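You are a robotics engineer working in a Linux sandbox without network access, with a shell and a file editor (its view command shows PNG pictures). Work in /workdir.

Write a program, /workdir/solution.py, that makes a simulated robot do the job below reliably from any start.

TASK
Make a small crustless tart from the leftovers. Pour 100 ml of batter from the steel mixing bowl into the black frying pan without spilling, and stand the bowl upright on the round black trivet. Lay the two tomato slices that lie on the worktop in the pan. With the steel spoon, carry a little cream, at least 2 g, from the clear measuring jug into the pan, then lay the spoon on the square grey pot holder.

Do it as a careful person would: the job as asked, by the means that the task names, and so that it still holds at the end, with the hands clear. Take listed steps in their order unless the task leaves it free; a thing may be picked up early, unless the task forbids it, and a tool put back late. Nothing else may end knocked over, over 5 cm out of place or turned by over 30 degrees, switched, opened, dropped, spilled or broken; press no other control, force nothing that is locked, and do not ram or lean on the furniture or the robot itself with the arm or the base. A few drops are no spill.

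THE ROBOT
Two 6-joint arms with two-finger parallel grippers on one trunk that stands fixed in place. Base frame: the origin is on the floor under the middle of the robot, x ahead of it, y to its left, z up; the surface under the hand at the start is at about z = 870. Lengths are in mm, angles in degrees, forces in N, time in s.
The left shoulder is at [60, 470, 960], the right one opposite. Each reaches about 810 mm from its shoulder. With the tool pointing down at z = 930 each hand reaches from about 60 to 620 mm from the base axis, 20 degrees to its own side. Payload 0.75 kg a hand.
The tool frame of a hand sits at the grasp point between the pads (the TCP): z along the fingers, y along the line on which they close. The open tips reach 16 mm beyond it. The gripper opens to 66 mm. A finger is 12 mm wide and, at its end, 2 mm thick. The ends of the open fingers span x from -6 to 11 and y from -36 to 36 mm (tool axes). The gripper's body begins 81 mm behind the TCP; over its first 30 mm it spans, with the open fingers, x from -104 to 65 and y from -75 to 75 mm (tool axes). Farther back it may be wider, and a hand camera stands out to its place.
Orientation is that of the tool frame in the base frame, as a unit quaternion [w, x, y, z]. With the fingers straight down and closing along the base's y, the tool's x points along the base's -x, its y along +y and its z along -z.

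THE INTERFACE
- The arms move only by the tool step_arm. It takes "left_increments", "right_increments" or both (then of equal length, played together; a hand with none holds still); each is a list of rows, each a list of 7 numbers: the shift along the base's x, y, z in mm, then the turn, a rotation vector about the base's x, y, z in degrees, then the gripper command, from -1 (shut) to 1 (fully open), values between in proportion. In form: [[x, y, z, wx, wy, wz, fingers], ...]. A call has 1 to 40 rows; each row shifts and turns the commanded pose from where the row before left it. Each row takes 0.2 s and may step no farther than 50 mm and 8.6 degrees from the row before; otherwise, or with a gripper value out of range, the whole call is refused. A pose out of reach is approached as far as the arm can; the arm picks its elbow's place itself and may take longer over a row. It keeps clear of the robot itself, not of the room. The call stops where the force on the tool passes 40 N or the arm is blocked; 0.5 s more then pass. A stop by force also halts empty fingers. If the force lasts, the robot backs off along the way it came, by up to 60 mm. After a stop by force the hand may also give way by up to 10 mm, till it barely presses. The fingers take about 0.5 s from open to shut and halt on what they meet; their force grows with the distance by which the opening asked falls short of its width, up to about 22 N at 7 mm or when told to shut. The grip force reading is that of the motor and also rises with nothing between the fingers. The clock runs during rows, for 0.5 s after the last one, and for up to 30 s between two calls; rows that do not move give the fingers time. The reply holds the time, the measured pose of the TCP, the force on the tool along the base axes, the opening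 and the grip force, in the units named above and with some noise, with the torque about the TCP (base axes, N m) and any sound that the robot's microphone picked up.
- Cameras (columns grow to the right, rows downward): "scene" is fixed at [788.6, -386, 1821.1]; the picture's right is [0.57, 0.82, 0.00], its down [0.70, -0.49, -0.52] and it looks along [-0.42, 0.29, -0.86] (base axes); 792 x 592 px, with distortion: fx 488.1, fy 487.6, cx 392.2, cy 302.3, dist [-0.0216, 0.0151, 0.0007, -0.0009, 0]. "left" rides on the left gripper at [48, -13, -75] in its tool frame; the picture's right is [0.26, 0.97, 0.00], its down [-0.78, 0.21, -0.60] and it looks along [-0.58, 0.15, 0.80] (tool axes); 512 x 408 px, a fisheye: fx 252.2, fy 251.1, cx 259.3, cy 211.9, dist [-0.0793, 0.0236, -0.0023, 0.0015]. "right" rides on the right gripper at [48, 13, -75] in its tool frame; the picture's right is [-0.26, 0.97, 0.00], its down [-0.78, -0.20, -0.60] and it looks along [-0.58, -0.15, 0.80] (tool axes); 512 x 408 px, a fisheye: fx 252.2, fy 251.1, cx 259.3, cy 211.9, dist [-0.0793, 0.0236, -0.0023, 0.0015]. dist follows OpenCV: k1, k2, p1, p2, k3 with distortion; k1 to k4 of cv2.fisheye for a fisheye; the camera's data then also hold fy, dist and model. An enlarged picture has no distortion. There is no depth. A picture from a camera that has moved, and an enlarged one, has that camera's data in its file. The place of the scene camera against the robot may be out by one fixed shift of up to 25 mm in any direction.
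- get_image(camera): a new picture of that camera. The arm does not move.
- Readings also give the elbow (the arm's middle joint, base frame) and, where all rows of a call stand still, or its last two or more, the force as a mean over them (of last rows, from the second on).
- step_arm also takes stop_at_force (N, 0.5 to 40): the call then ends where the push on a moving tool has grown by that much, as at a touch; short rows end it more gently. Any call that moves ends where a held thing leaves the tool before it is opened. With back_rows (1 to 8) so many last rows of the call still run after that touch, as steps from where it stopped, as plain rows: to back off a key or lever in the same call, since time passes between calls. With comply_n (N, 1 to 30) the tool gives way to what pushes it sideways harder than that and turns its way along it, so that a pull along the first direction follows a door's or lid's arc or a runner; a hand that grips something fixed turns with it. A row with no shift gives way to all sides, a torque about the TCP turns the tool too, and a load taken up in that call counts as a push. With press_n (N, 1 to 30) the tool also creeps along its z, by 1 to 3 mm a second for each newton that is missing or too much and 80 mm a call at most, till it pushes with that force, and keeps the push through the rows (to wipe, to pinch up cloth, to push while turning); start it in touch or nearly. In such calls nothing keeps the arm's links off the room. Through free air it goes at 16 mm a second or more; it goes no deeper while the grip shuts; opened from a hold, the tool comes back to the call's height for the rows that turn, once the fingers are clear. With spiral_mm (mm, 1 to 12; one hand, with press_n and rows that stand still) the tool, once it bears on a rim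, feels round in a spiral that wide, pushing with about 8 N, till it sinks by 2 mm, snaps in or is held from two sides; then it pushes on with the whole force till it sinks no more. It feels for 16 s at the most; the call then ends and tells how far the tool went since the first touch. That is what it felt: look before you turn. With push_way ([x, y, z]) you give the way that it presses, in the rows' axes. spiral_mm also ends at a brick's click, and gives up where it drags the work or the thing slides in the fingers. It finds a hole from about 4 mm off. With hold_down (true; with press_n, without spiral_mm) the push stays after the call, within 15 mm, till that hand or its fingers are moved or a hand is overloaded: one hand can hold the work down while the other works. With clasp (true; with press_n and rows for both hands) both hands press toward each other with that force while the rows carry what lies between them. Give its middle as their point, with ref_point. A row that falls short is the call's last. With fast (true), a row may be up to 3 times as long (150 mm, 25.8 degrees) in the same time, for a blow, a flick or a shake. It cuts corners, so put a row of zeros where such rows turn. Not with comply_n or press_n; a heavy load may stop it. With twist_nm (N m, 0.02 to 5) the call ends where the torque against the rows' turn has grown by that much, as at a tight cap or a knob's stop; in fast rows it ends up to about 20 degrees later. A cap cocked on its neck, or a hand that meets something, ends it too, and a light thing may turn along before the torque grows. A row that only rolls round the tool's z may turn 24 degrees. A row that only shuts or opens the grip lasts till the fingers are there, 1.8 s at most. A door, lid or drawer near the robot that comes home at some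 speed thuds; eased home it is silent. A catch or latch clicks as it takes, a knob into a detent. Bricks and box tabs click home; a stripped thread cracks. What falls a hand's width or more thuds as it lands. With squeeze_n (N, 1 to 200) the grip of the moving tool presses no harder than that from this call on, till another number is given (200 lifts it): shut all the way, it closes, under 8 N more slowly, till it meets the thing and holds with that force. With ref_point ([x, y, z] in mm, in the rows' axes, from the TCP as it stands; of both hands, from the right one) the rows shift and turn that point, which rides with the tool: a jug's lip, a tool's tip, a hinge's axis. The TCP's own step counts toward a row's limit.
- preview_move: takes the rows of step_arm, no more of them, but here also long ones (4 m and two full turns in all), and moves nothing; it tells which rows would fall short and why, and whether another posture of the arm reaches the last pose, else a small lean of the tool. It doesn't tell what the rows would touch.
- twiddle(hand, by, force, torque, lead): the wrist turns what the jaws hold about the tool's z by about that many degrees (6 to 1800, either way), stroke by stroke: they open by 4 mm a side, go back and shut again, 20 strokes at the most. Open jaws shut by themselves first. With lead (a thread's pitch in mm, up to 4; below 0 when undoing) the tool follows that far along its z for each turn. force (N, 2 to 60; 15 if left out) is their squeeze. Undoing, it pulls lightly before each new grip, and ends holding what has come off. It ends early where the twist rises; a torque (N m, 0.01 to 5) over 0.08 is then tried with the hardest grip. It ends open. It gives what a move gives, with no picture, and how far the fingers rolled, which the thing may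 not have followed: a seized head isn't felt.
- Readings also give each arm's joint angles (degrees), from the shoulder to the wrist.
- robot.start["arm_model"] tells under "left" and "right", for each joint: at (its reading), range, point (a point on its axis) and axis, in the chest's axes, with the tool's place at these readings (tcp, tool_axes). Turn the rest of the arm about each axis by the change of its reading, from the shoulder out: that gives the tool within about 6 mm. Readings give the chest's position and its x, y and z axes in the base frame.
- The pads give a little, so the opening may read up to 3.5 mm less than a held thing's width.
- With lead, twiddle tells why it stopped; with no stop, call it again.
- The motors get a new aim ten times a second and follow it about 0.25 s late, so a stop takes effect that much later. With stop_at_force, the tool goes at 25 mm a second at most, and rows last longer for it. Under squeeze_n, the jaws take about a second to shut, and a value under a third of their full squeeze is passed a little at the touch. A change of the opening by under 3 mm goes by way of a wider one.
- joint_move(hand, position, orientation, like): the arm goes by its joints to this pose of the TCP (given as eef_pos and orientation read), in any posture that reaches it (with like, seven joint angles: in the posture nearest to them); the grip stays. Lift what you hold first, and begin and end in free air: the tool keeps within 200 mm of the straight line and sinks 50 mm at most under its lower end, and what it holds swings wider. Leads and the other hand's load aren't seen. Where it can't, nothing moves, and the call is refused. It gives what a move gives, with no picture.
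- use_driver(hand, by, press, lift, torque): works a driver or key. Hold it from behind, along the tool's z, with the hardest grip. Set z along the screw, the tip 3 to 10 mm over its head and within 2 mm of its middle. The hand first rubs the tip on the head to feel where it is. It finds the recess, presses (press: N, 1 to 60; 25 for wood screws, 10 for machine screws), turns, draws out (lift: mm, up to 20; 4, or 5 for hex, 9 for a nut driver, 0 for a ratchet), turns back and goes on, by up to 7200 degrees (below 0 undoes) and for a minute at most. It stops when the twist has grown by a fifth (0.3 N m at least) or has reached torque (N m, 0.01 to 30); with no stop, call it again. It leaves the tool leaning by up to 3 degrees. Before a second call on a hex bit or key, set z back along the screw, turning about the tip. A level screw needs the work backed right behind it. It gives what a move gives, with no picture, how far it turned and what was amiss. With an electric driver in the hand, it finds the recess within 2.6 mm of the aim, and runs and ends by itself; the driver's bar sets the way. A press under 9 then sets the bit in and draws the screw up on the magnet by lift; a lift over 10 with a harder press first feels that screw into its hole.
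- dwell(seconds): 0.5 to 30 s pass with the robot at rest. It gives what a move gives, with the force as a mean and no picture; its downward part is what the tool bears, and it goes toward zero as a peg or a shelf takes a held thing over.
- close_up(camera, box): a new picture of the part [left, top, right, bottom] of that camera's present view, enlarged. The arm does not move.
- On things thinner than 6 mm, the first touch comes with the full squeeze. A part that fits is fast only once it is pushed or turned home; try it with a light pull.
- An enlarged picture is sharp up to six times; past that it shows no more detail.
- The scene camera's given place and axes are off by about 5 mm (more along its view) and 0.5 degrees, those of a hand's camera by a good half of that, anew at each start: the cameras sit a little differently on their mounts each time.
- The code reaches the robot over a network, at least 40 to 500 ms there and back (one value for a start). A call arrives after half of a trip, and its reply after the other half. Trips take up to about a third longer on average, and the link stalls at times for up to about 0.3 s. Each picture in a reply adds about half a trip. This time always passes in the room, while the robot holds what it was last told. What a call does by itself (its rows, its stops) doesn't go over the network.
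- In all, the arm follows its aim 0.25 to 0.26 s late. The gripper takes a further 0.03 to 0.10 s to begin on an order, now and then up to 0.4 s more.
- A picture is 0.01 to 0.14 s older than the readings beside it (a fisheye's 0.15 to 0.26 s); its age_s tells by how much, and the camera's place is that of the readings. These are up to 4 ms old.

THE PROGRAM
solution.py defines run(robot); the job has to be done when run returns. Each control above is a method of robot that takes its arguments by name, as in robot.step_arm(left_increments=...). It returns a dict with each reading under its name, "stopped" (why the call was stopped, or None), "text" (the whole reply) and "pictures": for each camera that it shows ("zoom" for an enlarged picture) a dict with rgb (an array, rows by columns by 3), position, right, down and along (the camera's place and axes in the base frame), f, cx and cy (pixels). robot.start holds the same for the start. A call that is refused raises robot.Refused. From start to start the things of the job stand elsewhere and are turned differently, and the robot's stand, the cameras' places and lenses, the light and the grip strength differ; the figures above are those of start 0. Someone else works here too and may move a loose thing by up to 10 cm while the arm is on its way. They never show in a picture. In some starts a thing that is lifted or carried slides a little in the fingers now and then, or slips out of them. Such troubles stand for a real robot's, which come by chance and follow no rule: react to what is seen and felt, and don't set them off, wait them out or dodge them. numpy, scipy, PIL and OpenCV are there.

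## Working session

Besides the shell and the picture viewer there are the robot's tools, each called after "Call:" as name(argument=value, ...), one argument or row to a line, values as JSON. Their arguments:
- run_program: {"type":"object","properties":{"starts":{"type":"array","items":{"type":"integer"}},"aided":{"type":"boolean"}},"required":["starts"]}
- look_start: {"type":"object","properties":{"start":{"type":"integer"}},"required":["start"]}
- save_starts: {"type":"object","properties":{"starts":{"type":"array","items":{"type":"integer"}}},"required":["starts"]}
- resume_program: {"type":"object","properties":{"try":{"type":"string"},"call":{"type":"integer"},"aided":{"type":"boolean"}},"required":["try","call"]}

Start 0 reads:
time: 0.0
left_eef_pos: [258.2, 132.9, 1142.7]
left_orientation: [-0.002, 0.001, 1.0, 0.005]
left_contact_force: [0.5, -0.7, 0.2]
left_moment: [0.02, 0.02, 0.0]
left_gripper_width: 66.1
left_finger_force: 0.1
left_joint angles: [59.5, 9.7, 0.0, 61.5, 0.0, 109.5, 59.4]
left_elbow: [115.0, 375.9, 1246.1]
right_eef_pos: [272.1, -102.8, 1142.1]
right_orientation: [-0.002, -0.001, 1.0, -0.005]
right_contact_force: [-0.9, -1.1, -2.3]
right_moment: [0.01, -0.02, 0.03]
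right_gripper_width: 66.1
right_finger_force: 0.1
right_joint angles: [60.1, 17.9, 0.0, 49.7, -0.1, 113.1, 59.8]
right_elbow: [134.1, -340.9, 1227.1]
chest position: [-0.2, -0.1, 960.0]
chest axes: [[1.0, -0.0002, 0.0], [0.0002, 1.0, 0.0], [0.0, 0.0, 1.0]]
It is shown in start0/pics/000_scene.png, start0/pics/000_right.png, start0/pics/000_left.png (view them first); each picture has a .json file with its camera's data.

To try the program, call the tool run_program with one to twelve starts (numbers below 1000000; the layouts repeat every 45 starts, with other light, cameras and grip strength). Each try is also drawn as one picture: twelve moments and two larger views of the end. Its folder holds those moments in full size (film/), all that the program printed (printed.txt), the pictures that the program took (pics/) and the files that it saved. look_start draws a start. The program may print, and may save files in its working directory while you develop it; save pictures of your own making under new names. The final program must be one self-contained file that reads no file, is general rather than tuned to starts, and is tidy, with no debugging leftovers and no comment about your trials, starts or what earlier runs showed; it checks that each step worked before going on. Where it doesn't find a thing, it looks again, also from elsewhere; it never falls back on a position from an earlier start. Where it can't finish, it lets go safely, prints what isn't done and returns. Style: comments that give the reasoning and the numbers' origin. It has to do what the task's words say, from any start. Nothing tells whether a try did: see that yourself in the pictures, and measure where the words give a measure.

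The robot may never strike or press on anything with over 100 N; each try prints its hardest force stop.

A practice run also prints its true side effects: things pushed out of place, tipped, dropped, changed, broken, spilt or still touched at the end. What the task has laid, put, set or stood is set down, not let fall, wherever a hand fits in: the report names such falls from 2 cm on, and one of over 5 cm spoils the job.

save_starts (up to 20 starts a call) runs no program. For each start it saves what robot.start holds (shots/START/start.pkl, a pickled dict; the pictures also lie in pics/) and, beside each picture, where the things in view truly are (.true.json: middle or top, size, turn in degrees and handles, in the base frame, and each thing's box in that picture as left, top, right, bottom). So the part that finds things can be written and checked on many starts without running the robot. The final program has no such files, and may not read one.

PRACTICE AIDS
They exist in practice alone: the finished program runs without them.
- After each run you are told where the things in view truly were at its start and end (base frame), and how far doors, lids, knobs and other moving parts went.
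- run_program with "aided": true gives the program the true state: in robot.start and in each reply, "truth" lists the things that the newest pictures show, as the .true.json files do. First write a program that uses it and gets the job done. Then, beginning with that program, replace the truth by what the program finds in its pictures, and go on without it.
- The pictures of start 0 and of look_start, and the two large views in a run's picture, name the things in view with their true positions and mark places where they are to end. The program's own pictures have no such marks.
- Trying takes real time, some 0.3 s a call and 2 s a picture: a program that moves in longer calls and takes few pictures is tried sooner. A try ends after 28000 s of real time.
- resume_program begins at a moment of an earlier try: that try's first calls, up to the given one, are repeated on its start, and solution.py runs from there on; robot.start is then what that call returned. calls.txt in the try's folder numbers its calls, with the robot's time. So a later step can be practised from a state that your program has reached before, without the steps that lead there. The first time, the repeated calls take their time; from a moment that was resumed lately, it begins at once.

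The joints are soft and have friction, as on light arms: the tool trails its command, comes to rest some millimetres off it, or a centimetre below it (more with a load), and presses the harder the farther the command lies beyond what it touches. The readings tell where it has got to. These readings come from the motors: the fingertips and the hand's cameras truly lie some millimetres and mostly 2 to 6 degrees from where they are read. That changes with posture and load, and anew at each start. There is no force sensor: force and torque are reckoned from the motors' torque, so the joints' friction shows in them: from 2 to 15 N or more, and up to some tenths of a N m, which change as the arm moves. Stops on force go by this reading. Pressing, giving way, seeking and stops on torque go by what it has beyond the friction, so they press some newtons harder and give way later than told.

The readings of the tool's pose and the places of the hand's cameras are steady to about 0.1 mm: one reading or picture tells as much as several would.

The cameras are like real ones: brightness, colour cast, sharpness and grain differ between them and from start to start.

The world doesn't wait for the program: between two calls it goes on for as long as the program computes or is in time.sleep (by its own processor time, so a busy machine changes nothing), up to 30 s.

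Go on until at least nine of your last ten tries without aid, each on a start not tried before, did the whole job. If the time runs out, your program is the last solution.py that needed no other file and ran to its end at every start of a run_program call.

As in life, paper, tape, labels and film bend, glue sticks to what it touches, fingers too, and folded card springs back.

```bash
cd /workdir && ls -laR . | head -50 && for f in start0/pics/*.json; do echo $f; cat $f; echo; done; nproc; free -g; python3 -c "import cv2, scipy, numpy; print(cv2.__version__, scipy.__version__, numpy.__version__)"; pip list 2>/dev/null
```

```text
.:
total 16
drwxr-xr-x  4 agent agent 4096 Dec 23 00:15 .
drwxr-xr-x 22 root  root  4096 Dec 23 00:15 ..
drwxr-xr-x  2 agent agent 4096 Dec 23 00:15 pics
drwxr-xr-x  3 agent agent 4096 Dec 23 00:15 start0

./pics:
total 8
drwxr-xr-x 2 agent agent 4096 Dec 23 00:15 .
drwxr-xr-x 4 agent agent 4096 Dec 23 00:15 ..

./start0:
total 12
drwxr-xr-x 3 agent agent 4096 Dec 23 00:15 .
drwxr-xr-x 4 agent agent 4096 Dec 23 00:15 ..
drwxr-xr-x 2 agent agent 4096 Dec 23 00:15 pics

./start0/pics:
total 1212
drwxr-xr-x 2 agent agent   4096 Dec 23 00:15 .
drwxr-xr-x 3 agent agent   4096 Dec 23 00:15 ..
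-rw-r--r-- 1 agent agent    273 Jan  1  1970 000_left.json
-rw-r--r-- 1 agent agent 275363 Jan  1  1970 000_left.png
-rw-r--r-- 1 agent agent    273 Jan  1  1970 000_right.json
-rw-r--r-- 1 agent agent 325331 Jan  1  1970 000_right.png
-rw-r--r-- 1 agent agent    275 Jan  1  1970 000_scene.json
-rw-r--r-- 1 agent agent 610623 Jan  1  1970 000_scene.png
start0/pics/000_left.json
{"position": [210.8, 120.2, 1217.4], "right": [-0.2548, 0.9669, 0.0109], "down": [0.7785, 0.1985, 0.5955], "along": [0.5737, 0.1603, -0.8033], "f": 252.2, "cx": 259.3, "cy": 211.9, "fy": 251.1, "dist": [-0.0793, 0.0236, -0.0023, 0.0015], "model": "fisheye", "age_s": 0.222}
start0/pics/000_right.json
{"position": [224.6, -88.3, 1216.3], "right": [0.254, 0.9672, -0.0112], "down": [0.778, -0.1974, 0.5964], "along": [0.5747, -0.1602, -0.8026], "f": 252.2, "cx": 259.3, "cy": 211.9, "fy": 251.1, "dist": [-0.0793, 0.0236, -0.0023, 0.0015], "model": "fisheye", "age_s": 0.234}
start0/pics/000_scene.json
{"position": [788.6, -386.0, 1821.1], "right": [0.5705, 0.8213, 0.0], "down": [0.7037, -0.4888, -0.5156], "along": [-0.4235, 0.2941, -0.8568], "f": 488.1, "cx": 392.2, "cy": 302.3, "fy": 487.6, "dist": [-0.0216, 0.0151, 0.0007, -0.0009, 0], "model": "radial", "age_s": 0.098}
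2
               total        used        free      shared  buff/cache   available
Mem:               3           0           3           0           0           3
Swap:              0           0           0
4.12.0 1.16.1 2.3.5
```

View /workdir/start0/pics/000_scene.png

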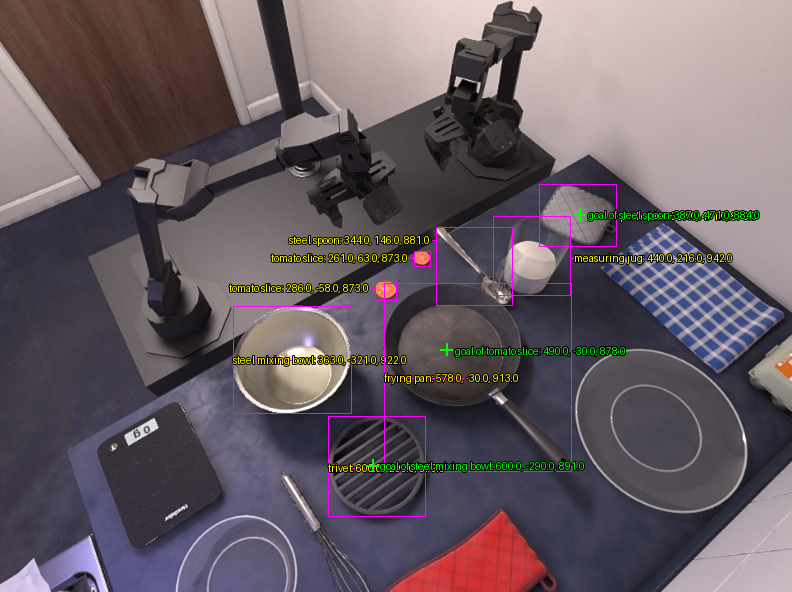

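View /workdir/start0/pics/000_right.png

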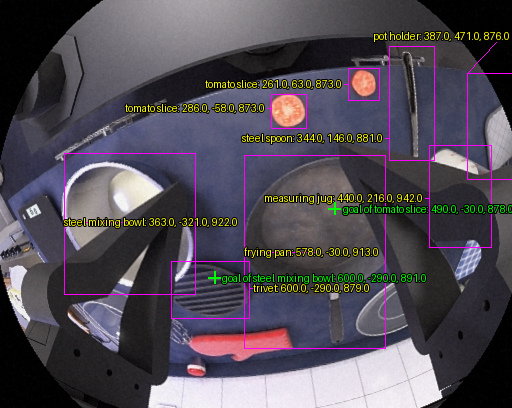

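View /workdir/start0/pics/000_left.png

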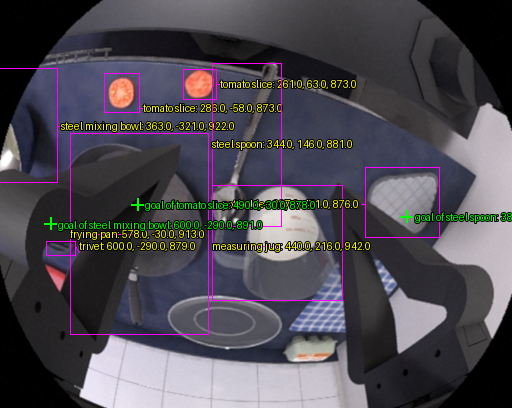

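Call:
save_starts(
  starts=[0,1,2,3,4,5,6,7,8,9,10,11,12,13,14,15,16,17,18,19],
)

```text
shots/0: start.pkl, pics/000_scene.true.json, pics/000_right.true.json, pics/000_left.true.json
shots/1: start.pkl, pics/000_scene.true.json, pics/000_right.true.json, pics/000_left.true.json
shots/2: start.pkl, pics/000_scene.true.json, pics/000_right.true.json, pics/000_left.true.json
shots/3: start.pkl, pics/000_scene.true.json, pics/000_right.true.json, pics/000_left.true.json
shots/4: start.pkl, pics/000_scene.true.json, pics/000_right.true.json, pics/000_left.true.json
shots/5: start.pkl, pics/000_scene.true.json, pics/000_right.true.json, pics/000_left.true.json
shots/6: start.pkl, pics/000_scene.true.json, pics/000_right.true.json, pics/000_left.true.json
shots/7: start.pkl, pics/000_scene.true.json, pics/000_right.true.json, pics/000_left.true.json
shots/8: start.pkl, pics/000_scene.true.json, pics/000_right.true.json, pics/000_left.true.json
shots/9: start.pkl, pics/000_scene.true.json, pics/000_right.true.json, pics/000_left.true.json
shots/10: start.pkl, pics/000_scene.true.json, pics/000_right.true.json, pics/000_left.true.json
shots/11: start.pkl, pics/000_scene.true.json, pics/000_right.true.json, pics/000_left.true.json
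shots/12: start.pkl, pics/000_scene.true.json, pics/000_right.true.json, pics/000_left.true.json
shots/13: start.pkl, pics/000_scene.true.json, pics/000_right.true.json, pics/000_left.true.json
shots/14: start.pkl, pics/000_scene.true.json, pics/000_right.true.json, pics/000_left.true.json
shots/15: start.pkl, pics/000_scene.true.json, pics/000_right.true.json, pics/000_left.true.json
shots/16: start.pkl, pics/000_scene.true.json, pics/000_right.true.json, pics/000_left.true.json
shots/17: start.pkl, pics/000_scene.true.json, pics/000_right.true.json, pics/000_left.true.json
shots/18: start.pkl, pics/000_scene.true.json, pics/000_right.true.json, pics/000_left.true.json
shots/19: start.pkl, pics/000_scene.true.json, pics/000_right.true.json, pics/000_left.true.json
```

Call:
save_starts(
  starts=[20,21,22,23,24,25,26,27,28,29,30,31,32,33,34,35,36,37,38,39],
)

```text
shots/20: start.pkl, pics/000_scene.true.json, pics/000_right.true.json, pics/000_left.true.json
shots/21: start.pkl, pics/000_scene.true.json, pics/000_right.true.json, pics/000_left.true.json
shots/22: start.pkl, pics/000_scene.true.json, pics/000_right.true.json, pics/000_left.true.json
shots/23: start.pkl, pics/000_scene.true.json, pics/000_right.true.json, pics/000_left.true.json
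shots/24: start.pkl, pics/000_scene.true.json, pics/000_right.true.json, pics/000_left.true.json
shots/25: start.pkl, pics/000_scene.true.json, pics/000_right.true.json, pics/000_left.true.json
shots/26: start.pkl, pics/000_scene.true.json, pics/000_right.true.json, pics/000_left.true.json
shots/27: start.pkl, pics/000_scene.true.json, pics/000_right.true.json, pics/000_left.true.json
shots/28: start.pkl, pics/000_scene.true.json, pics/000_right.true.json, pics/000_left.true.json
shots/29: start.pkl, pics/000_scene.true.json, pics/000_right.true.json, pics/000_left.true.json
shots/30: start.pkl, pics/000_scene.true.json, pics/000_right.true.json, pics/000_left.true.json
shots/31: start.pkl, pics/000_scene.true.json, pics/000_right.true.json, pics/000_left.true.json
shots/32: start.pkl, pics/000_scene.true.json, pics/000_right.true.json, pics/000_left.true.json
shots/33: start.pkl, pics/000_scene.true.json, pics/000_right.true.json, pics/000_left.true.json
shots/34: start.pkl, pics/000_scene.true.json, pics/000_right.true.json, pics/000_left.true.json
shots/35: start.pkl, pics/000_scene.true.json, pics/000_right.true.json, pics/000_left.true.json
shots/36: start.pkl, pics/000_scene.true.json, pics/000_right.true.json, pics/000_left.true.json
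shots/37: start.pkl, pics/000_scene.true.json, pics/000_right.true.json, pics/000_left.true.json
shots/38: start.pkl, pics/000_scene.true.json, pics/000_right.true.json, pics/000_left.true.json
shots/39: start.pkl, pics/000_scene.true.json, pics/000_right.true.json, pics/000_left.true.json
```

```bash
cd /workdir && ls shots/0 shots/0/pics; cat shots/0/pics/000_scene.true.json; echo; python3 -c "
import pickle
s=pickle.load(open('shots/0/start.pkl','rb'))
for k,v in s.items():
    if k=='pictures':
        for c,p in v.items():
            print(c,{a:(b if a!='rgb' else b.shape) for a,b in p.items()})
    else: print(k,repr(v))
"
```

```text
shots/0:
pics
start.pkl

shots/0/pics:
000_left.json
000_left.png
000_left.true.json
000_right.json
000_right.png
000_right.true.json
000_scene.json
000_scene.png
000_scene.true.json
{"time_s": 0.0, "things": [{"name": "steel mixing bowl", "centre": [363.0, -321.0, 922.0], "size": [220.0, 217.0, 105.0], "yaw": -89.0, "tilt": 0, "foot_top_z": [870.0, 975.0], "box": [233, 306, 351, 413]}, {"name": "frying pan", "centre": [578.0, -30.0, 913.0], "size": [456.0, 280.0, 86.0], "yaw": 0.0, "tilt": 0, "foot_top_z": [870.0, 956.0], "handles": [[737.0, -30.0, 934.0]], "box": [384, 283, 571, 471]}, {"name": "trivet", "centre": [600.0, -290.0, 879.0], "size": [180.0, 180.0, 18.0], "yaw": -90.0, "tilt": 0, "foot_top_z": [870.0, 888.0], "box": [328, 416, 425, 516]}, {"name": "tomato slice", "centre": [286.0, -58.0, 873.0], "size": [48.0, 48.0, 5.0], "yaw": -126.0, "tilt": 0, "foot_top_z": [870.0, 875.0], "box": [375, 281, 396, 300]}, {"name": "tomato slice", "centre": [261.0, 63.0, 873.0], "size": [40.0, 40.0, 5.0], "yaw": -21.0, "tilt": 0, "foot_top_z": [870.0, 875.0], "box": [414, 251, 430, 266]}, {"name": "steel spoon", "centre": [344.0, 146.0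, 881.0], "size": [268.0, 57.0, 21.0], "yaw": -1.0, "tilt": 17, "foot_top_z": [862.0, 901.0], "handles": [[307.0, 147.0, 881.0]], "box": [436, 227, 512, 305]}, {"name": "measuring jug", "centre": [440.0, 216.0, 942.0], "size": [173.0, 120.0, 145.0], "yaw": -90.0, "tilt": 0, "foot_top_z": [870.0, 1015.0], "handles": [[440.0, 135.0, 950.0]], "box": [493, 216, 570, 295]}, {"name": "pot holder", "centre": [387.0, 471.0, 876.0], "size": [162.0, 171.0, 12.0], "yaw": -67.0, "tilt": 0, "foot_top_z": [870.0, 882.0], "box": [539, 184, 616, 246]}]}
stopped None
text 'time: 0.0\nleft_eef_pos: [258.2, 132.9, 1142.7]\nleft_orientation: [-0.002, 0.001, 1.0, 0.005]\nleft_contact_force: [0.5, -0.7, 0.2]\nleft_moment: [0.02, 0.02, 0.0]\nleft_gripper_width: 66.1\nleft_finger_force: 0.1\nleft_joint angles: [59.5, 9.7, 0.0, 61.5, 0.0, 109.5, 59.4]\nleft_elbow: [115.0, 375.9, 1246.1]\nright_eef_pos: [272.1, -102.8, 1142.1]\nright_orientation: [-0.002, -0.001, 1.0, -0.005]\nright_contact_force: [-0.9, -1.1, -2.3]\nright_moment: [0.01, -0.02, 0.03]\nright_gripper_width: 66.1\nright_finger_force: 0.1\nright_joint angles: [60.1, 17.9, 0.0, 49.7, -0.1, 113.1, 59.8]\nright_elbow: [134.1, -340.9, 1227.1]\nchest position: [-0.2, -0.1, 960.0]\nchest axes: [[1.0, -0.0002, 0.0], [0.0002, 1.0, 0.0], [0.0, 0.0, 1.0]]'
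time 0.0
left_eef_pos [258.2, 132.9, 1142.7]
left_orientation [-0.002, 0.001, 1.0, 0.005]
left_contact_force [0.5, -0.7, 0.2]
left_moment [0.02, 0.02, 0.0]
left_gripper_width 66.1
left_finger_force 0.1
left_joint angles [59.5, 9.7, 0.0, 61.5, 0.0, 109.5, 59.4]
left_elbow [115.0, 375.9, 1246.1]
right_eef_pos [272.1, -102.8, 1142.1]
right_orientation [-0.002, -0.001, 1.0, -0.005]
right_contact_force [-0.9, -1.1, -2.3]
right_moment [0.01, -0.02, 0.03]
right_gripper_width 66.1
right_finger_force 0.1
right_joint angles [60.1, 17.9, 0.0, 49.7, -0.1, 113.1, 59.8]
right_elbow [134.1, -340.9, 1227.1]
chest position [-0.2, -0.1, 960.0]
chest axes [[1.0, -0.0002, 0.0], [0.0002, 1.0, 0.0], [0.0, 0.0, 1.0]]
scene {'position': array([ 788.6, -386. , 1821.1]), 'right': array([0.5705, 0.8213, 0.    ]), 'down': array([ 0.7037, -0.4888, -0.5156]), 'along': array([-0.4235,  0.2941, -0.8568]), 'f': 488.1, 'cx': 392.2, 'cy': 302.3, 'fy': 487.6, 'dist': array([-0.0216,  0.0151,  0.0007, -0.0009,  0.    ]), 'model': 'radial', 'age_s': 0.098, 'rgb': (592, 792, 3)}
right {'position': array([ 224.6,  -88.3, 1216.3]), 'right': array([ 0.254 ,  0.9672, -0.0112]), 'down': array([ 0.778 , -0.1974,  0.5964]), 'along': array([ 0.5747, -0.1602, -0.8026]), 'f': 252.2, 'cx': 259.3, 'cy': 211.9, 'fy': 251.1, 'dist': array([-0.0793,  0.0236, -0.0023,  0.0015]), 'model': 'fisheye', 'age_s': 0.234, 'rgb': (408, 512, 3)}
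left {'position': array([ 210.8,  120.2, 1217.4]), 'right': array([-0.2548,  0.9669,  0.0109]), 'down': array([0.7785, 0.1985, 0.5955]), 'along': array([ 0.5737,  0.1603, -0.8033]), 'f': 252.2, 'cx': 259.3, 'cy': 211.9, 'fy': 251.1, 'dist': array([-0.0793,  0.0236, -0.0023,  0.0015]), 'model': 'fisheye', 'age_s': 0.222, 'rgb': (408, 512, 3)}
arm_model {'left': {'at': [59.52, 9.69, 0.0, 61.49, 0.0, 109.48, 59.41], 'range': [[-175.0, 175.0], [-104.0, 70.0], [0.0, 0.0], [2.0, 178.0], [-175.0, 175.0], [-105.0, 126.0], [-175.0, 175.0]], 'point': [[60.0, 470.0, -48.0], [60.0, 470.0, 0.0], [60.0, 470.0, 0.0], [115.4, 375.9, 285.7], [211.4, 212.7, 350.2], [259.4, 131.1, 382.4], [258.8, 132.2, 277.7]], 'axis': [[0.0, 0.0, -1.0], [0.8618, 0.5072, 0.0], [0.0, 0.0, 0.0], [0.8618, 0.5072, 0.0], [-0.4801, 0.8158, -0.3225], [0.8619, 0.5072, 0.0], [0.0059, -0.0101, 0.9999]], 'slides': [False, False, False, False, False, False, False], 'tcp': [258.3, 133.2, 182.7], 'tool_axes': [[-1.0, 0.0011, 0.0052], [0.0012, 0.9999, 0.0101], [-0.0051, 0.0101, -0.9999]]}, 'right': {'at': [60.05, 17.88, 0.0, 49.67, -0.07, 113.13, 59.84], 'range': [[-175.0, 175.0], [-104.0, 70.0], [0.0, 0.0], [2.0, 178.0], [-175.0, 175.0], [-105.0, 126.0], [-175.0, 175.0]], 'point': [[60.0, -470.0, -48.1], [60.0, -470.0, 0.0], [60.0, -470.0, 0.0], [134.3, -341.1, 267.2], [226.6, -180.9, 343.6], [272.7, -100.8, 381.8], [272.2, -102.0, 277.0]], 'axis': [[0.0, 0.0, 1.0], [-0.8665, 0.4992, 0.0], [0.0, 0.0, 0.0], [-0.8665, 0.4992, 0.0], [0.4614, 0.8008, 0.3818], [-0.8662, 0.4996, -0.0012], [-0.005, -0.011, -0.9999]], 'slides': [False, False, False, False, False, False, False], 'tcp': [271.8, -103.0, 182.0], 'tool_axes': [[-1.0, -0.0023, 0.0042], [-0.0024, 0.9999, -0.0109], [-0.0042, -0.011, -0.9999]]}}
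```

Call:
save_starts(
  starts=[40,41,42,43,44,45,46,47,48,49,50,51,52,53,54,55,56,57,58,59],
)

```text
shots/40: start.pkl, pics/000_scene.true.json, pics/000_right.true.json, pics/000_left.true.json
shots/41: start.pkl, pics/000_scene.true.json, pics/000_right.true.json, pics/000_left.true.json
shots/42: start.pkl, pics/000_scene.true.json, pics/000_right.true.json, pics/000_left.true.json
shots/43: start.pkl, pics/000_scene.true.json, pics/000_right.true.json, pics/000_left.true.json
shots/44: start.pkl, pics/000_scene.true.json, pics/000_right.true.json, pics/000_left.true.json
shots/45: start.pkl, pics/000_scene.true.json, pics/000_right.true.json, pics/000_left.true.json
shots/46: start.pkl, pics/000_scene.true.json, pics/000_right.true.json, pics/000_left.true.json
shots/47: start.pkl, pics/000_scene.true.json, pics/000_right.true.json, pics/000_left.true.json
shots/48: start.pkl, pics/000_scene.true.json, pics/000_right.true.json, pics/000_left.true.json
shots/49: start.pkl, pics/000_scene.true.json, pics/000_right.true.json, pics/000_left.true.json
shots/50: start.pkl, pics/000_scene.true.json, pics/000_right.true.json, pics/000_left.true.json
shots/51: start.pkl, pics/000_scene.true.json, pics/000_right.true.json, pics/000_left.true.json
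shots/52: start.pkl, pics/000_scene.true.json, pics/000_right.true.json, pics/000_left.true.json
shots/53: start.pkl, pics/000_scene.true.json, pics/000_right.true.json, pics/000_left.true.json
shots/54: start.pkl, pics/000_scene.true.json, pics/000_right.true.json, pics/000_left.true.json
shots/55: start.pkl, pics/000_scene.true.json, pics/000_right.true.json, pics/000_left.true.json
shots/56: start.pkl, pics/000_scene.true.json, pics/000_right.true.json, pics/000_left.true.json
shots/57: start.pkl, pics/000_scene.true.json, pics/000_right.true.json, pics/000_left.true.json
shots/58: start.pkl, pics/000_scene.true.json, pics/000_right.true.json, pics/000_left.true.json
shots/59: start.pkl, pics/000_scene.true.json, pics/000_right.true.json, pics/000_left.true.json
```

```bash
cd /workdir && cat > tab.py <<'E'
import json,sys,pickle
import numpy as np
for s in range(60):
    try: t=json.load(open(f'shots/{s}/pics/000_scene.true.json'))['things']
    except: continue
    st=pickle.load(open(f'shots/{s}/start.pkl','rb'))
    print(s,' | '.join(f"{x['name'].split()[-1][:5]} {int(x['centre'][0])},{int(x['centre'][1])} y{int(x['yaw'])}" for x in t), t[0]['foot_top_z'][0], st['pictures']['scene']['position'])
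E
python3 tab.py
```

```text
0 bowl 363,-321 y-89 | pan 578,-30 y0 | trive 600,-290 y-90 | slice 286,-58 y-126 | slice 261,63 y-21 | spoon 344,146 y-1 | jug 440,216 y-90 | holde 387,471 y-67 870.0 [ 788.6 -386.  1821.1]
1 bowl 430,-310 y-90 | pan 628,-30 y0 | trive 679,-289 y7 | slice 351,-72 y-17 | slice 349,12 y-93 | spoon 394,146 y-1 | jug 490,216 y-90 | holde 385,462 y-56 870.0 [ 895.2 -326.5 1859.8]
2 bowl 370,-386 y-99 | pan 578,-30 y0 | trive 638,-287 y174 | slice 289,-156 y103 | slice 259,-4 y-34 | spoon 344,146 y-1 | jug 440,216 y-90 | holde 320,446 y-83 870.0 [  201.7 -1123.1  1752.5]
3 bowl 454,-352 y111 | pan 678,-30 y0 | trive 723,-285 y3 | slice 387,-81 y153 | slice 406,21 y-4 | spoon 445,152 y0 | jug 526,265 y174 | holde 436,458 y-19 870.0 [ 703.2 -576.  1825.2]
4 bowl 399,-318 y-7 | pan 628,-30 y0 | trive 703,-285 y-177 | slice 347,-151 y73 | slice 325,-29 y140 | spoon 394,146 y-1 | jug 490,216 y-90 | holde 409,460 y19 870.0 [ 909.6 -398.7 1809.5]
5 bowl 341,-356 y-173 | pan 578,-30 y0 | trive 657,-291 y177 | slice 299,-108 y-146 | slice 291,10 y74 | spoon 344,146 y-1 | jug 440,216 y-90 | holde 353,489 y-41 870.0 [ 801.3 -708.2 2112.5]
6 bowl 395,-390 y-161 | pan 628,-30 y0 | trive 650,-290 y-90 | slice 353,-74 y-157 | slice 307,54 y-96 | spoon 394,146 y-1 | jug 490,216 y-90 | holde 376,415 y5 870.0 [ 627.2 -833.4 2102.4]
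7 bowl 356,-361 y175 | pan 578,-30 y0 | trive 632,-287 y-178 | slice 279,-130 y-102 | slice 275,-29 y-86 | spoon 344,146 y-1 | jug 440,216 y-90 | holde 378,513 y-10 870.0 [ 880.7 -351.6 1836. ]
8 bowl 344,-374 y31 | pan 578,-30 y0 | trive 651,-296 y179 | slice 298,-81 y-17 | slice 261,26 y166 | spoon 344,146 y-1 | jug 440,216 y-90 | holde 406,408 y97 870.0 [ 888.4 -463.  1771.5]
9 bowl 343,-377 y-114 | pan 578,-30 y0 | trive 600,-290 y-90 | slice 274,-174 y152 | slice 267,-100 y-38 | spoon 344,146 y-1 | jug 440,216 y-90 | holde 311,440 y-7 870.0 [ 784.4 -521.2 1821. ]
10 bowl 332,-342 y-96 | pan 578,-30 y0 | trive 600,-290 y-90 | slice 289,-148 y153 | slice 304,-79 y-167 | spoon 344,146 y-1 | jug 440,216 y-90 | holde 362,475 y-171 870.0 [ 697.8 -814.1 2021.7]
11 bowl 366,-361 y-85 | pan 578,-30 y0 | trive 600,-290 y-90 | slice 289,-154 y103 | slice 298,-17 y102 | spoon 344,146 y-1 | jug 440,216 y-90 | holde 310,483 y-179 870.0 [ 889.9 -530.7 1725.3]
12 bowl 380,-310 y-90 | pan 578,-30 y0 | trive 600,-290 y-90 | slice 269,-114 y-152 | slice 304,-18 y164 | spoon 344,146 y-1 | jug 440,216 y-90 | holde 347,449 y51 870.0 [ 296.  -874.7 1965.6]
13 bowl 357,-339 y89 | pan 578,-30 y0 | trive 600,-290 y-90 | slice 261,-134 y141 | slice 281,-21 y89 | spoon 344,146 y-1 | jug 440,216 y-90 | holde 383,491 y-57 870.0 [ 852.3 -442.8 1764.9]
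14 bowl 325,-324 y-94 | pan 578,20 y0 | trive 600,-240 y-90 | slice 294,-102 y-11 | slice 277,-8 y-165 | spoon 345,202 y0 | jug 416,314 y177 | holde 385,529 y-164 870.0 [ 828.8  518.1 1859.1]
15 bowl 429,-404 y96 | pan 628,-30 y0 | trive 650,-290 y-90 | slice 322,-153 y-65 | slice 327,10 y151 | spoon 394,146 y-1 | jug 490,216 y-90 | holde 450,453 y-48 870.0 [ 774.1 -731.1 1638.6]
16 bowl 344,-413 y85 | pan 578,-30 y0 | trive 600,-290 y-90 | slice 292,-196 y165 | slice 257,-57 y64 | spoon 344,146 y-1 | jug 440,216 y-90 | holde 392,421 y71 870.0 [ 595.3 -851.  2072.4]
17 bowl 387,-380 y71 | pan 628,-30 y0 | trive 650,-290 y-90 | slice 356,-47 y20 | slice 310,55 y159 | spoon 394,146 y-1 | jug 490,216 y-90 | holde 415,506 y165 870.0 [ 888.3 -565.9 1772.2]
18 bowl 330,-368 y76 | pan 578,-30 y0 | trive 600,-290 y-90 | slice 309,-125 y179 | slice 299,0 y-79 | spoon 344,146 y-1 | jug 440,216 y-90 | holde 332,506 y68 870.0 [  321.7 -1011.4  1927.3]
19 bowl 468,-389 y-93 | pan 678,-30 y0 | trive 700,-290 y-90 | slice 391,-218 y-24 | slice 376,-91 y27 | spoon 444,146 y-1 | jug 540,216 y-90 | holde 485,415 y171 870.0 [  339.2 -1389.7  2038.4]
20 bowl 424,-307 y-92 | pan 678,-30 y0 | trive 700,-290 y-90 | slice 388,-58 y-165 | slice 390,78 y92 | spoon 444,146 y-1 | jug 540,216 y-90 | holde 456,501 y18 870.0 [ 490.7 -992.6 1826.7]
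21 bowl 367,-299 y-90 | pan 578,-30 y0 | trive 652,-278 y-1 | slice 297,-68 y119 | slice 266,26 y-29 | spoon 344,146 y-1 | jug 440,216 y-90 | holde 348,503 y134 870.0 [ 745.5 -484.6 1808. ]
22 bowl 362,-377 y-79 | pan 578,-30 y0 | trive 600,-290 y-90 | slice 292,-147 y-72 | slice 284,67 y-37 | spoon 344,146 y-1 | jug 440,216 y-90 | holde 354,422 y13 870.0 [ 740.1 -540.8 1803.3]
23 bowl 358,-379 y176 | pan 578,-30 y0 | trive 665,-292 y87 | slice 280,-168 y-49 | slice 296,-76 y-122 | spoon 345,152 y0 | jug 470,280 y-179 | holde 361,463 y-174 870.0 [ 864.2 -467.9 1777.3]
24 bowl 446,-357 y-60 | pan 678,-30 y0 | trive 700,-290 y-90 | slice 360,-87 y70 | slice 406,6 y-162 | spoon 444,146 y-1 | jug 540,216 y-90 | holde 465,483 y81 870.0 [ 953.  -544.8 1735. ]
25 bowl 369,-382 y177 | pan 578,-30 y0 | trive 622,-286 y6 | slice 290,-180 y-90 | slice 281,-102 y105 | spoon 344,146 y-1 | jug 440,216 y-90 | holde 378,490 y54 870.0 [ 754.8 -616.2 1736.9]
26 bowl 350,-335 y-91 | pan 578,-30 y0 | trive 589,-286 y-5 | slice 266,-140 y130 | slice 262,80 y-111 | spoon 344,146 y-1 | jug 440,216 y-90 | holde 375,440 y-84 870.0 [ 689.8 -454.3 1810.5]
27 bowl 396,-321 y72 | pan 628,-30 y0 | trive 650,-290 y-90 | slice 347,-120 y54 | slice 356,14 y108 | spoon 394,146 y-1 | jug 490,216 y-90 | holde 444,431 y76 870.0 [ 683.2 -523.4 1798.3]
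28 bowl 344,-299 y13 | pan 578,20 y0 | trive 600,-240 y-90 | slice 303,-82 y-43 | slice 261,1 y44 | spoon 344,196 y-1 | jug 440,266 y-90 | holde 388,549 y71 870.0 [ 734.1 -468.8 1810.2]
29 bowl 341,-353 y-88 | pan 578,-30 y0 | trive 600,-290 y-90 | slice 296,-138 y179 | slice 264,2 y151 | spoon 344,146 y-1 | jug 440,216 y-90 | holde 381,418 y167 870.0 [ 882.6 -442.2 1748.7]
30 bowl 338,-319 y76 | pan 578,-30 y0 | trive 600,-290 y-90 | slice 269,-51 y-28 | slice 273,80 y45 | spoon 344,146 y-1 | jug 440,216 y-90 | holde 370,448 y-41 870.0 [ 865.6 -335.7 1821.2]
31 bowl 361,-406 y95 | pan 578,-30 y0 | trive 668,-285 y-174 | slice 274,-105 y128 | slice 279,69 y-137 | spoon 344,146 y-1 | jug 440,216 y-90 | holde 347,454 y12 870.0 [ 687.5 -534.2 1847.8]
32 bowl 334,-359 y167 | pan 578,-30 y0 | trive 623,-292 y5 | slice 299,-116 y9 | slice 307,46 y114 | spoon 344,146 y-1 | jug 440,216 y-90 | holde 337,473 y-37 870.0 [ 882.2 -731.8 2078.4]
33 bowl 366,-318 y94 | pan 578,-30 y0 | trive 600,-290 y-90 | slice 290,-140 y172 | slice 288,-22 y-169 | spoon 344,146 y-1 | jug 440,216 y-90 | holde 388,448 y-16 870.0 [ 629.4 -531.9 1772.8]
34 bowl 373,-346 y175 | pan 578,-30 y0 | trive 623,-275 y-1 | slice 304,-48 y99 | slice 296,21 y-162 | spoon 344,146 y-1 | jug 440,216 y-90 | holde 320,481 y-2 870.0 [ 761.8 -583.5 1739. ]
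35 bowl 338,-333 y-91 | pan 578,-30 y0 | trive 600,-290 y-90 | slice 282,-153 y-109 | slice 315,9 y-175 | spoon 344,146 y-1 | jug 440,216 y-90 | holde 350,507 y93 870.0 [ 468.  -628.5 1740.8]
36 bowl 445,-365 y-96 | pan 678,-30 y0 | trive 743,-295 y91 | slice 386,-69 y-147 | slice 362,14 y22 | spoon 444,146 y-1 | jug 540,216 y-90 | holde 471,487 y-47 870.0 [ 410.9 -792.8 1585.8]
37 bowl 344,-343 y-17 | pan 578,-30 y0 | trive 600,-290 y-90 | slice 264,-149 y-54 | slice 262,-45 y4 | spoon 344,146 y-1 | jug 440,216 y-90 | holde 351,416 y107 870.0 [ 887.4 -475.8 1732.2]
38 bowl 480,-310 y-90 | pan 678,-30 y0 | trive 700,-290 y-90 | slice 412,-147 y-85 | slice 363,-4 y-126 | spoon 444,146 y-1 | jug 540,216 y-90 | holde 409,445 y178 870.0 [ 837.9 -433.2 1821.6]
39 bowl 480,-310 y-90 | pan 678,-30 y0 | trive 700,-290 y-90 | slice 390,-180 y-90 | slice 388,-108 y-59 | spoon 444,146 y-1 | jug 540,216 y-90 | holde 443,501 y108 870.0 [ 477.6 -800.2 2045.5]Traceback (most recent call last):
  File "/workdir/tab.py", line 7, in <module>
    print(s,' | '.join(f"{x['name'].split()[-1][:5]} {int(x['centre'][0])},{int(x['centre'][1])} y{int(x['yaw'])}" for x in t), t[0]['foot_top_z'][0], st['pictures']['scene']['position'])
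            ~~~~~~~~~~^^^^^^^^^^^^^^^^^^^^^^^^^^^^^^^^^^^^^^^^^^^^^^^^^^^^^^^^^^^^^^^^^^^^^^^^^^^^^^^^^^^^^^^^^^^^^^^^^^^^^^^^
  File "/workdir/tab.py", line 7, in <genexpr>
    print(s,' | '.join(f"{x['name'].split()[-1][:5]} {int(x['centre'][0])},{int(x['centre'][1])} y{int(x['yaw'])}" for x in t), t[0]['foot_top_z'][0], st['pictures']['scene']['position'])
                                                                                                       ~^^^^^^^
KeyError: 'yaw'
```

```bash
cd /workdir && sed -i "s/x\['yaw'\]/x.get('yaw',999)/" tab.py && python3 tab.py | tail -20; python3 - <<'E'
import json,collections
d=collections.defaultdict(list)
for s in range(60):
    t=json.load(open(f'/workdir/shots/{s}/pics/000_scene.true.json'))['things']
    for x in t: d[x['name']].append((tuple(x.get('size',())),tuple(x.get('foot_top_z',())),x.get('tilt')))
for k,v in d.items(): print(k,collections.Counter(v))
E
cat shots/40/pics/000_scene.true.json
cat > mont.py <<'E'
import sys,cv2,numpy as np
def mont(files,out,cols=3,scale=1.0,labels=None):
    ims=[cv2.imread(f) if isinstance(f,str) else f for f in files]
    h=max(i.shape[0] for i in ims); w=max(i.shape[1] for i in ims)
    rows=(len(ims)+cols-1)//cols
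    M=np.zeros((rows*h,cols*w,3),np.uint8)
    for k,i in enumerate(ims):
        r,c=divmod(k,cols); M[r*h:r*h+i.shape[0],c*w:c*w+i.shape[1]]=i
        if labels: cv2.putText(M,str(labels[k]),(c*w+5,r*h+22),0,0.7,(0,255,255),2)
    if scale!=1: M=cv2.resize(M,None,fx=scale,fy=scale,interpolation=cv2.INTER_AREA)
    cv2.imwrite(out,M)
E
mkdir -p v; python3 -c "
from mont import mont
mont([f'shots/{s}/pics/000_scene.png' for s in range(0,6)],'v/a.png',3,0.85,list(range(6)))
mont([f'shots/{s}/pics/000_scene.png' for s in (6,12,14,19,23,28)],'v/b.png',3,0.85,(6,12,14,19,23,28))
"
```

```text
40 bowl 418,-249 y-1 | pan 628,20 y0 | trive 650,-240 y-90 | slice 328,-58 y170 | slice 348,130 y-95 | spoon 394,196 y-1 | jug 490,266 y-90 | holde 372,474 y1 | butto 344,-635 y999 | scale 430,-580 y-90 870.0 [ 302.4 -647.  1735.2]
41 bowl 430,-310 y-90 | pan 628,-30 y0 | trive 650,-290 y-90 | slice 350,-81 y164 | slice 356,15 y-65 | spoon 394,146 y-1 | jug 490,216 y-90 | holde 372,499 y-74 870.0 [ 670.9 -489.4 1834.9]
42 bowl 412,-338 y-12 | pan 628,-30 y0 | trive 650,-290 y-90 | slice 338,-46 y37 | slice 319,43 y-88 | spoon 394,146 y-1 | jug 490,216 y-90 | holde 413,426 y116 870.0 [ 848.1 -484.8 1782.3]
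43 bowl 402,-391 y95 | pan 628,-30 y0 | trive 650,-290 y-90 | slice 351,-60 y144 | slice 329,60 y-94 | spoon 394,146 y-1 | jug 490,216 y-90 | holde 392,446 y142 870.0 [ 720.7 -673.3 1745.6]
44 bowl 418,-363 y-97 | pan 628,-30 y0 | trive 650,-290 y-90 | slice 325,-84 y38 | slice 314,36 y138 | spoon 394,146 y-1 | jug 490,216 y-90 | holde 450,477 y70 870.0 [ 794.4 -637.6 1685.7]
45 bowl 363,-321 y-89 | pan 578,-30 y0 | trive 600,-290 y-90 | slice 286,-58 y-126 | slice 261,63 y-21 | spoon 344,146 y-1 | jug 440,216 y-90 | holde 387,471 y-67 870.0 [ 877.5 -590.2 1592.7]
46 bowl 430,-310 y-90 | pan 628,-30 y0 | trive 679,-289 y7 | slice 351,-72 y-17 | slice 349,12 y-93 | spoon 394,146 y-1 | jug 490,216 y-90 | holde 385,462 y-56 870.0 [ 846.5 -398.6 1844.1]
47 bowl 370,-386 y-99 | pan 578,-30 y0 | trive 638,-287 y174 | slice 289,-156 y103 | slice 259,-4 y-34 | spoon 344,146 y-1 | jug 440,216 y-90 | holde 320,446 y-83 870.0 [ 599.4 -620.9 1806.6]
48 bowl 454,-352 y111 | pan 678,-30 y0 | trive 723,-285 y3 | slice 387,-81 y153 | slice 406,21 y-4 | spoon 445,152 y0 | jug 526,265 y174 | holde 436,458 y-19 870.0 [ 915.1 -750.9 1536.7]
49 bowl 399,-318 y-7 | pan 628,-30 y0 | trive 703,-285 y-177 | slice 347,-151 y73 | slice 325,-29 y140 | spoon 394,146 y-1 | jug 490,216 y-90 | holde 409,460 y19 870.0 [ 886.7 -369.  1838.9]
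50 bowl 341,-356 y-173 | pan 578,-30 y0 | trive 657,-291 y177 | slice 299,-108 y-146 | slice 291,10 y74 | spoon 344,146 y-1 | jug 440,216 y-90 | holde 353,489 y-41 870.0 [ 822.9 -616.7 1693.1]
51 bowl 395,-390 y-161 | pan 628,-30 y0 | trive 650,-290 y-90 | slice 353,-74 y-156 | slice 307,54 y-96 | spoon 394,146 y-1 | jug 490,216 y-90 | holde 376,415 y5 870.0 [ 483.3 -725.6 1741.1]
52 bowl 356,-361 y175 | pan 578,-30 y0 | trive 632,-287 y-178 | slice 279,-130 y-102 | slice 275,-29 y-86 | spoon 344,146 y-1 | jug 440,216 y-90 | holde 378,513 y-10 870.0 [ 779.4 -485.5 1806. ]
53 bowl 344,-374 y31 | pan 578,-30 y0 | trive 651,-296 y179 | slice 298,-81 y-17 | slice 261,26 y166 | spoon 344,146 y-1 | jug 440,216 y-90 | holde 406,408 y97 870.0 [ 852.  -625.8 1666.9]
54 bowl 343,-377 y-114 | pan 578,-30 y0 | trive 600,-290 y-90 | slice 274,-174 y152 | slice 267,-100 y-38 | spoon 344,146 y-1 | jug 440,216 y-90 | holde 311,440 y-7 870.0 [ 649.  -639.5 1783.1]
55 bowl 332,-342 y-96 | pan 578,-30 y0 | trive 600,-290 y-90 | slice 289,-148 y153 | slice 304,-79 y-167 | spoon 344,146 y-1 | jug 440,216 y-90 | holde 362,475 y-171 870.0 [ 889.8 -532.9 1684.7]
56 bowl 366,-361 y-85 | pan 578,-30 y0 | trive 600,-290 y-90 | slice 289,-154 y103 | slice 298,-17 y102 | spoon 344,146 y-1 | jug 440,216 y-90 | holde 310,483 y-179 870.0 [ 862.2 -696.6 1563.9]
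57 bowl 380,-310 y-90 | pan 578,-30 y0 | trive 600,-290 y-90 | slice 269,-114 y-152 | slice 304,-18 y164 | spoon 344,146 y-1 | jug 440,216 y-90 | holde 347,449 y51 870.0 [ 738.7 -613.3 1658.9]
58 bowl 357,-339 y89 | pan 578,-30 y0 | trive 600,-290 y-90 | slice 261,-134 y141 | slice 281,-21 y89 | spoon 344,146 y-1 | jug 440,216 y-90 | holde 383,491 y-57 870.0 [ 612.  -555.8 1782.3]
59 bowl 325,-324 y-94 | pan 578,20 y0 | trive 600,-240 y-90 | slice 294,-102 y-10 | slice 277,-8 y-165 | spoon 345,202 y0 | jug 416,314 y177 | holde 385,529 y-164 870.0 [ 858.7 -589.1 2127. ]
steel mixing bowl Counter({((220.0, 217.0, 105.0), (870.0, 975.0), 0): 60})
frying pan Counter({((456.0, 280.0, 86.0), (870.0, 956.0), 0): 60})
trivet Counter({((180.0, 180.0, 18.0), (870.0, 888.0), 0): 60})
tomato slice Counter({((48.0, 48.0, 5.0), (870.0, 875.0), 0): 60, ((40.0, 40.0, 5.0), (870.0, 875.0), 0): 60})
steel spoon Counter({((268.0, 57.0, 21.0), (862.0, 901.0), 17): 55, ((268.0, 57.0, 21.0), (870.0, 892.0), 0): 5})
measuring jug Counter({((173.0, 120.0, 145.0), (870.0, 1015.0), 0): 60})
pot holder Counter({((162.0, 171.0, 12.0), (870.0, 882.0), 0): 60})
kitchen scale tare button Counter({((), (), None): 1})
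kitchen scale Counter({((170.0, 220.0, 18.0), (870.0, 888.0), 0): 1})
{"time_s": 0.0, "things": [{"name": "steel mixing bowl", "centre": [418.0, -249.0, 922.0], "size": [220.0, 217.0, 105.0], "yaw": -1.0, "tilt": 0, "foot_top_z": [870.0, 975.0], "box": [325, 396, 494, 526]}, {"name": "frying pan", "centre": [628.0, 20.0, 913.0], "size": [456.0, 280.0, 86.0], "yaw": 0.0, "tilt": 0, "foot_top_z": [870.0, 956.0], "handles": [[787.0, 20.0, 934.0]], "box": [359, 268, 625, 399]}, {"name": "trivet", "centre": [650.0, -240.0, 879.0], "size": [180.0, 180.0, 18.0], "yaw": -90.0, "tilt": 0, "foot_top_z": [870.0, 888.0], "box": [499, 408, 624, 521]}, {"name": "tomato slice", "centre": [328.0, -58.0, 873.0], "size": [48.0, 48.0, 5.0], "yaw": 170.0, "tilt": 0, "foot_top_z": [870.0, 875.0], "box": [310, 390, 341, 417]}, {"name": "tomato slice", "centre": [348.0, 130.0, 873.0], "size": [40.0, 40.0, 5.0], "yaw": -95.0, "tilt": 0, "foot_top_z": [870.0, 875.0], "box": [311, 306, 333, 325]}, {"name": "steel spoon", "centre": [394.0, 196.0, 881.0], "size": [268.0, 57.0, 21.0], "yaw": -1.0, "tilt": 17, "foot_top_z": [862.0, 901.0], "handles": [[357.0, 197.0, 881.0]], "box": [268, 262, 412, 298]}, {"name": "measuring jug", "centre": [490.0, 266.0, 942.0], "size": [173.0, 120.0, 145.0], "yaw": -90.0, "tilt": 0, "foot_top_z": [870.0, 1015.0], "handles": [[490.0, 185.0, 950.0]], "box": [349, 169, 415, 272]}, {"name": "pot holder", "centre": [372.0, 474.0, 876.0], "size": [162.0, 171.0, 12.0], "yaw": 1.0, "tilt": 0, "foot_top_z": [870.0, 882.0], "box": [269, 173, 355, 228]}, {"name": "kitchen scale tare button", "centre": [344.0, -635.0, 889.0], "handles": [[344.0, -635.0, 891.0]], "moves": "slides", "axis": [0.0, 0.0, -1.0], "now": -0.0, "shut_open": [0.0, 2.0]}, {"name": "kitchen scale", "centre":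 [430.0, -580.0, 879.0], "size": [170.0, 220.0, 18.0], "yaw": -90.0, "tilt": 0, "foot_top_z": [870.0, 888.0]}]}
```

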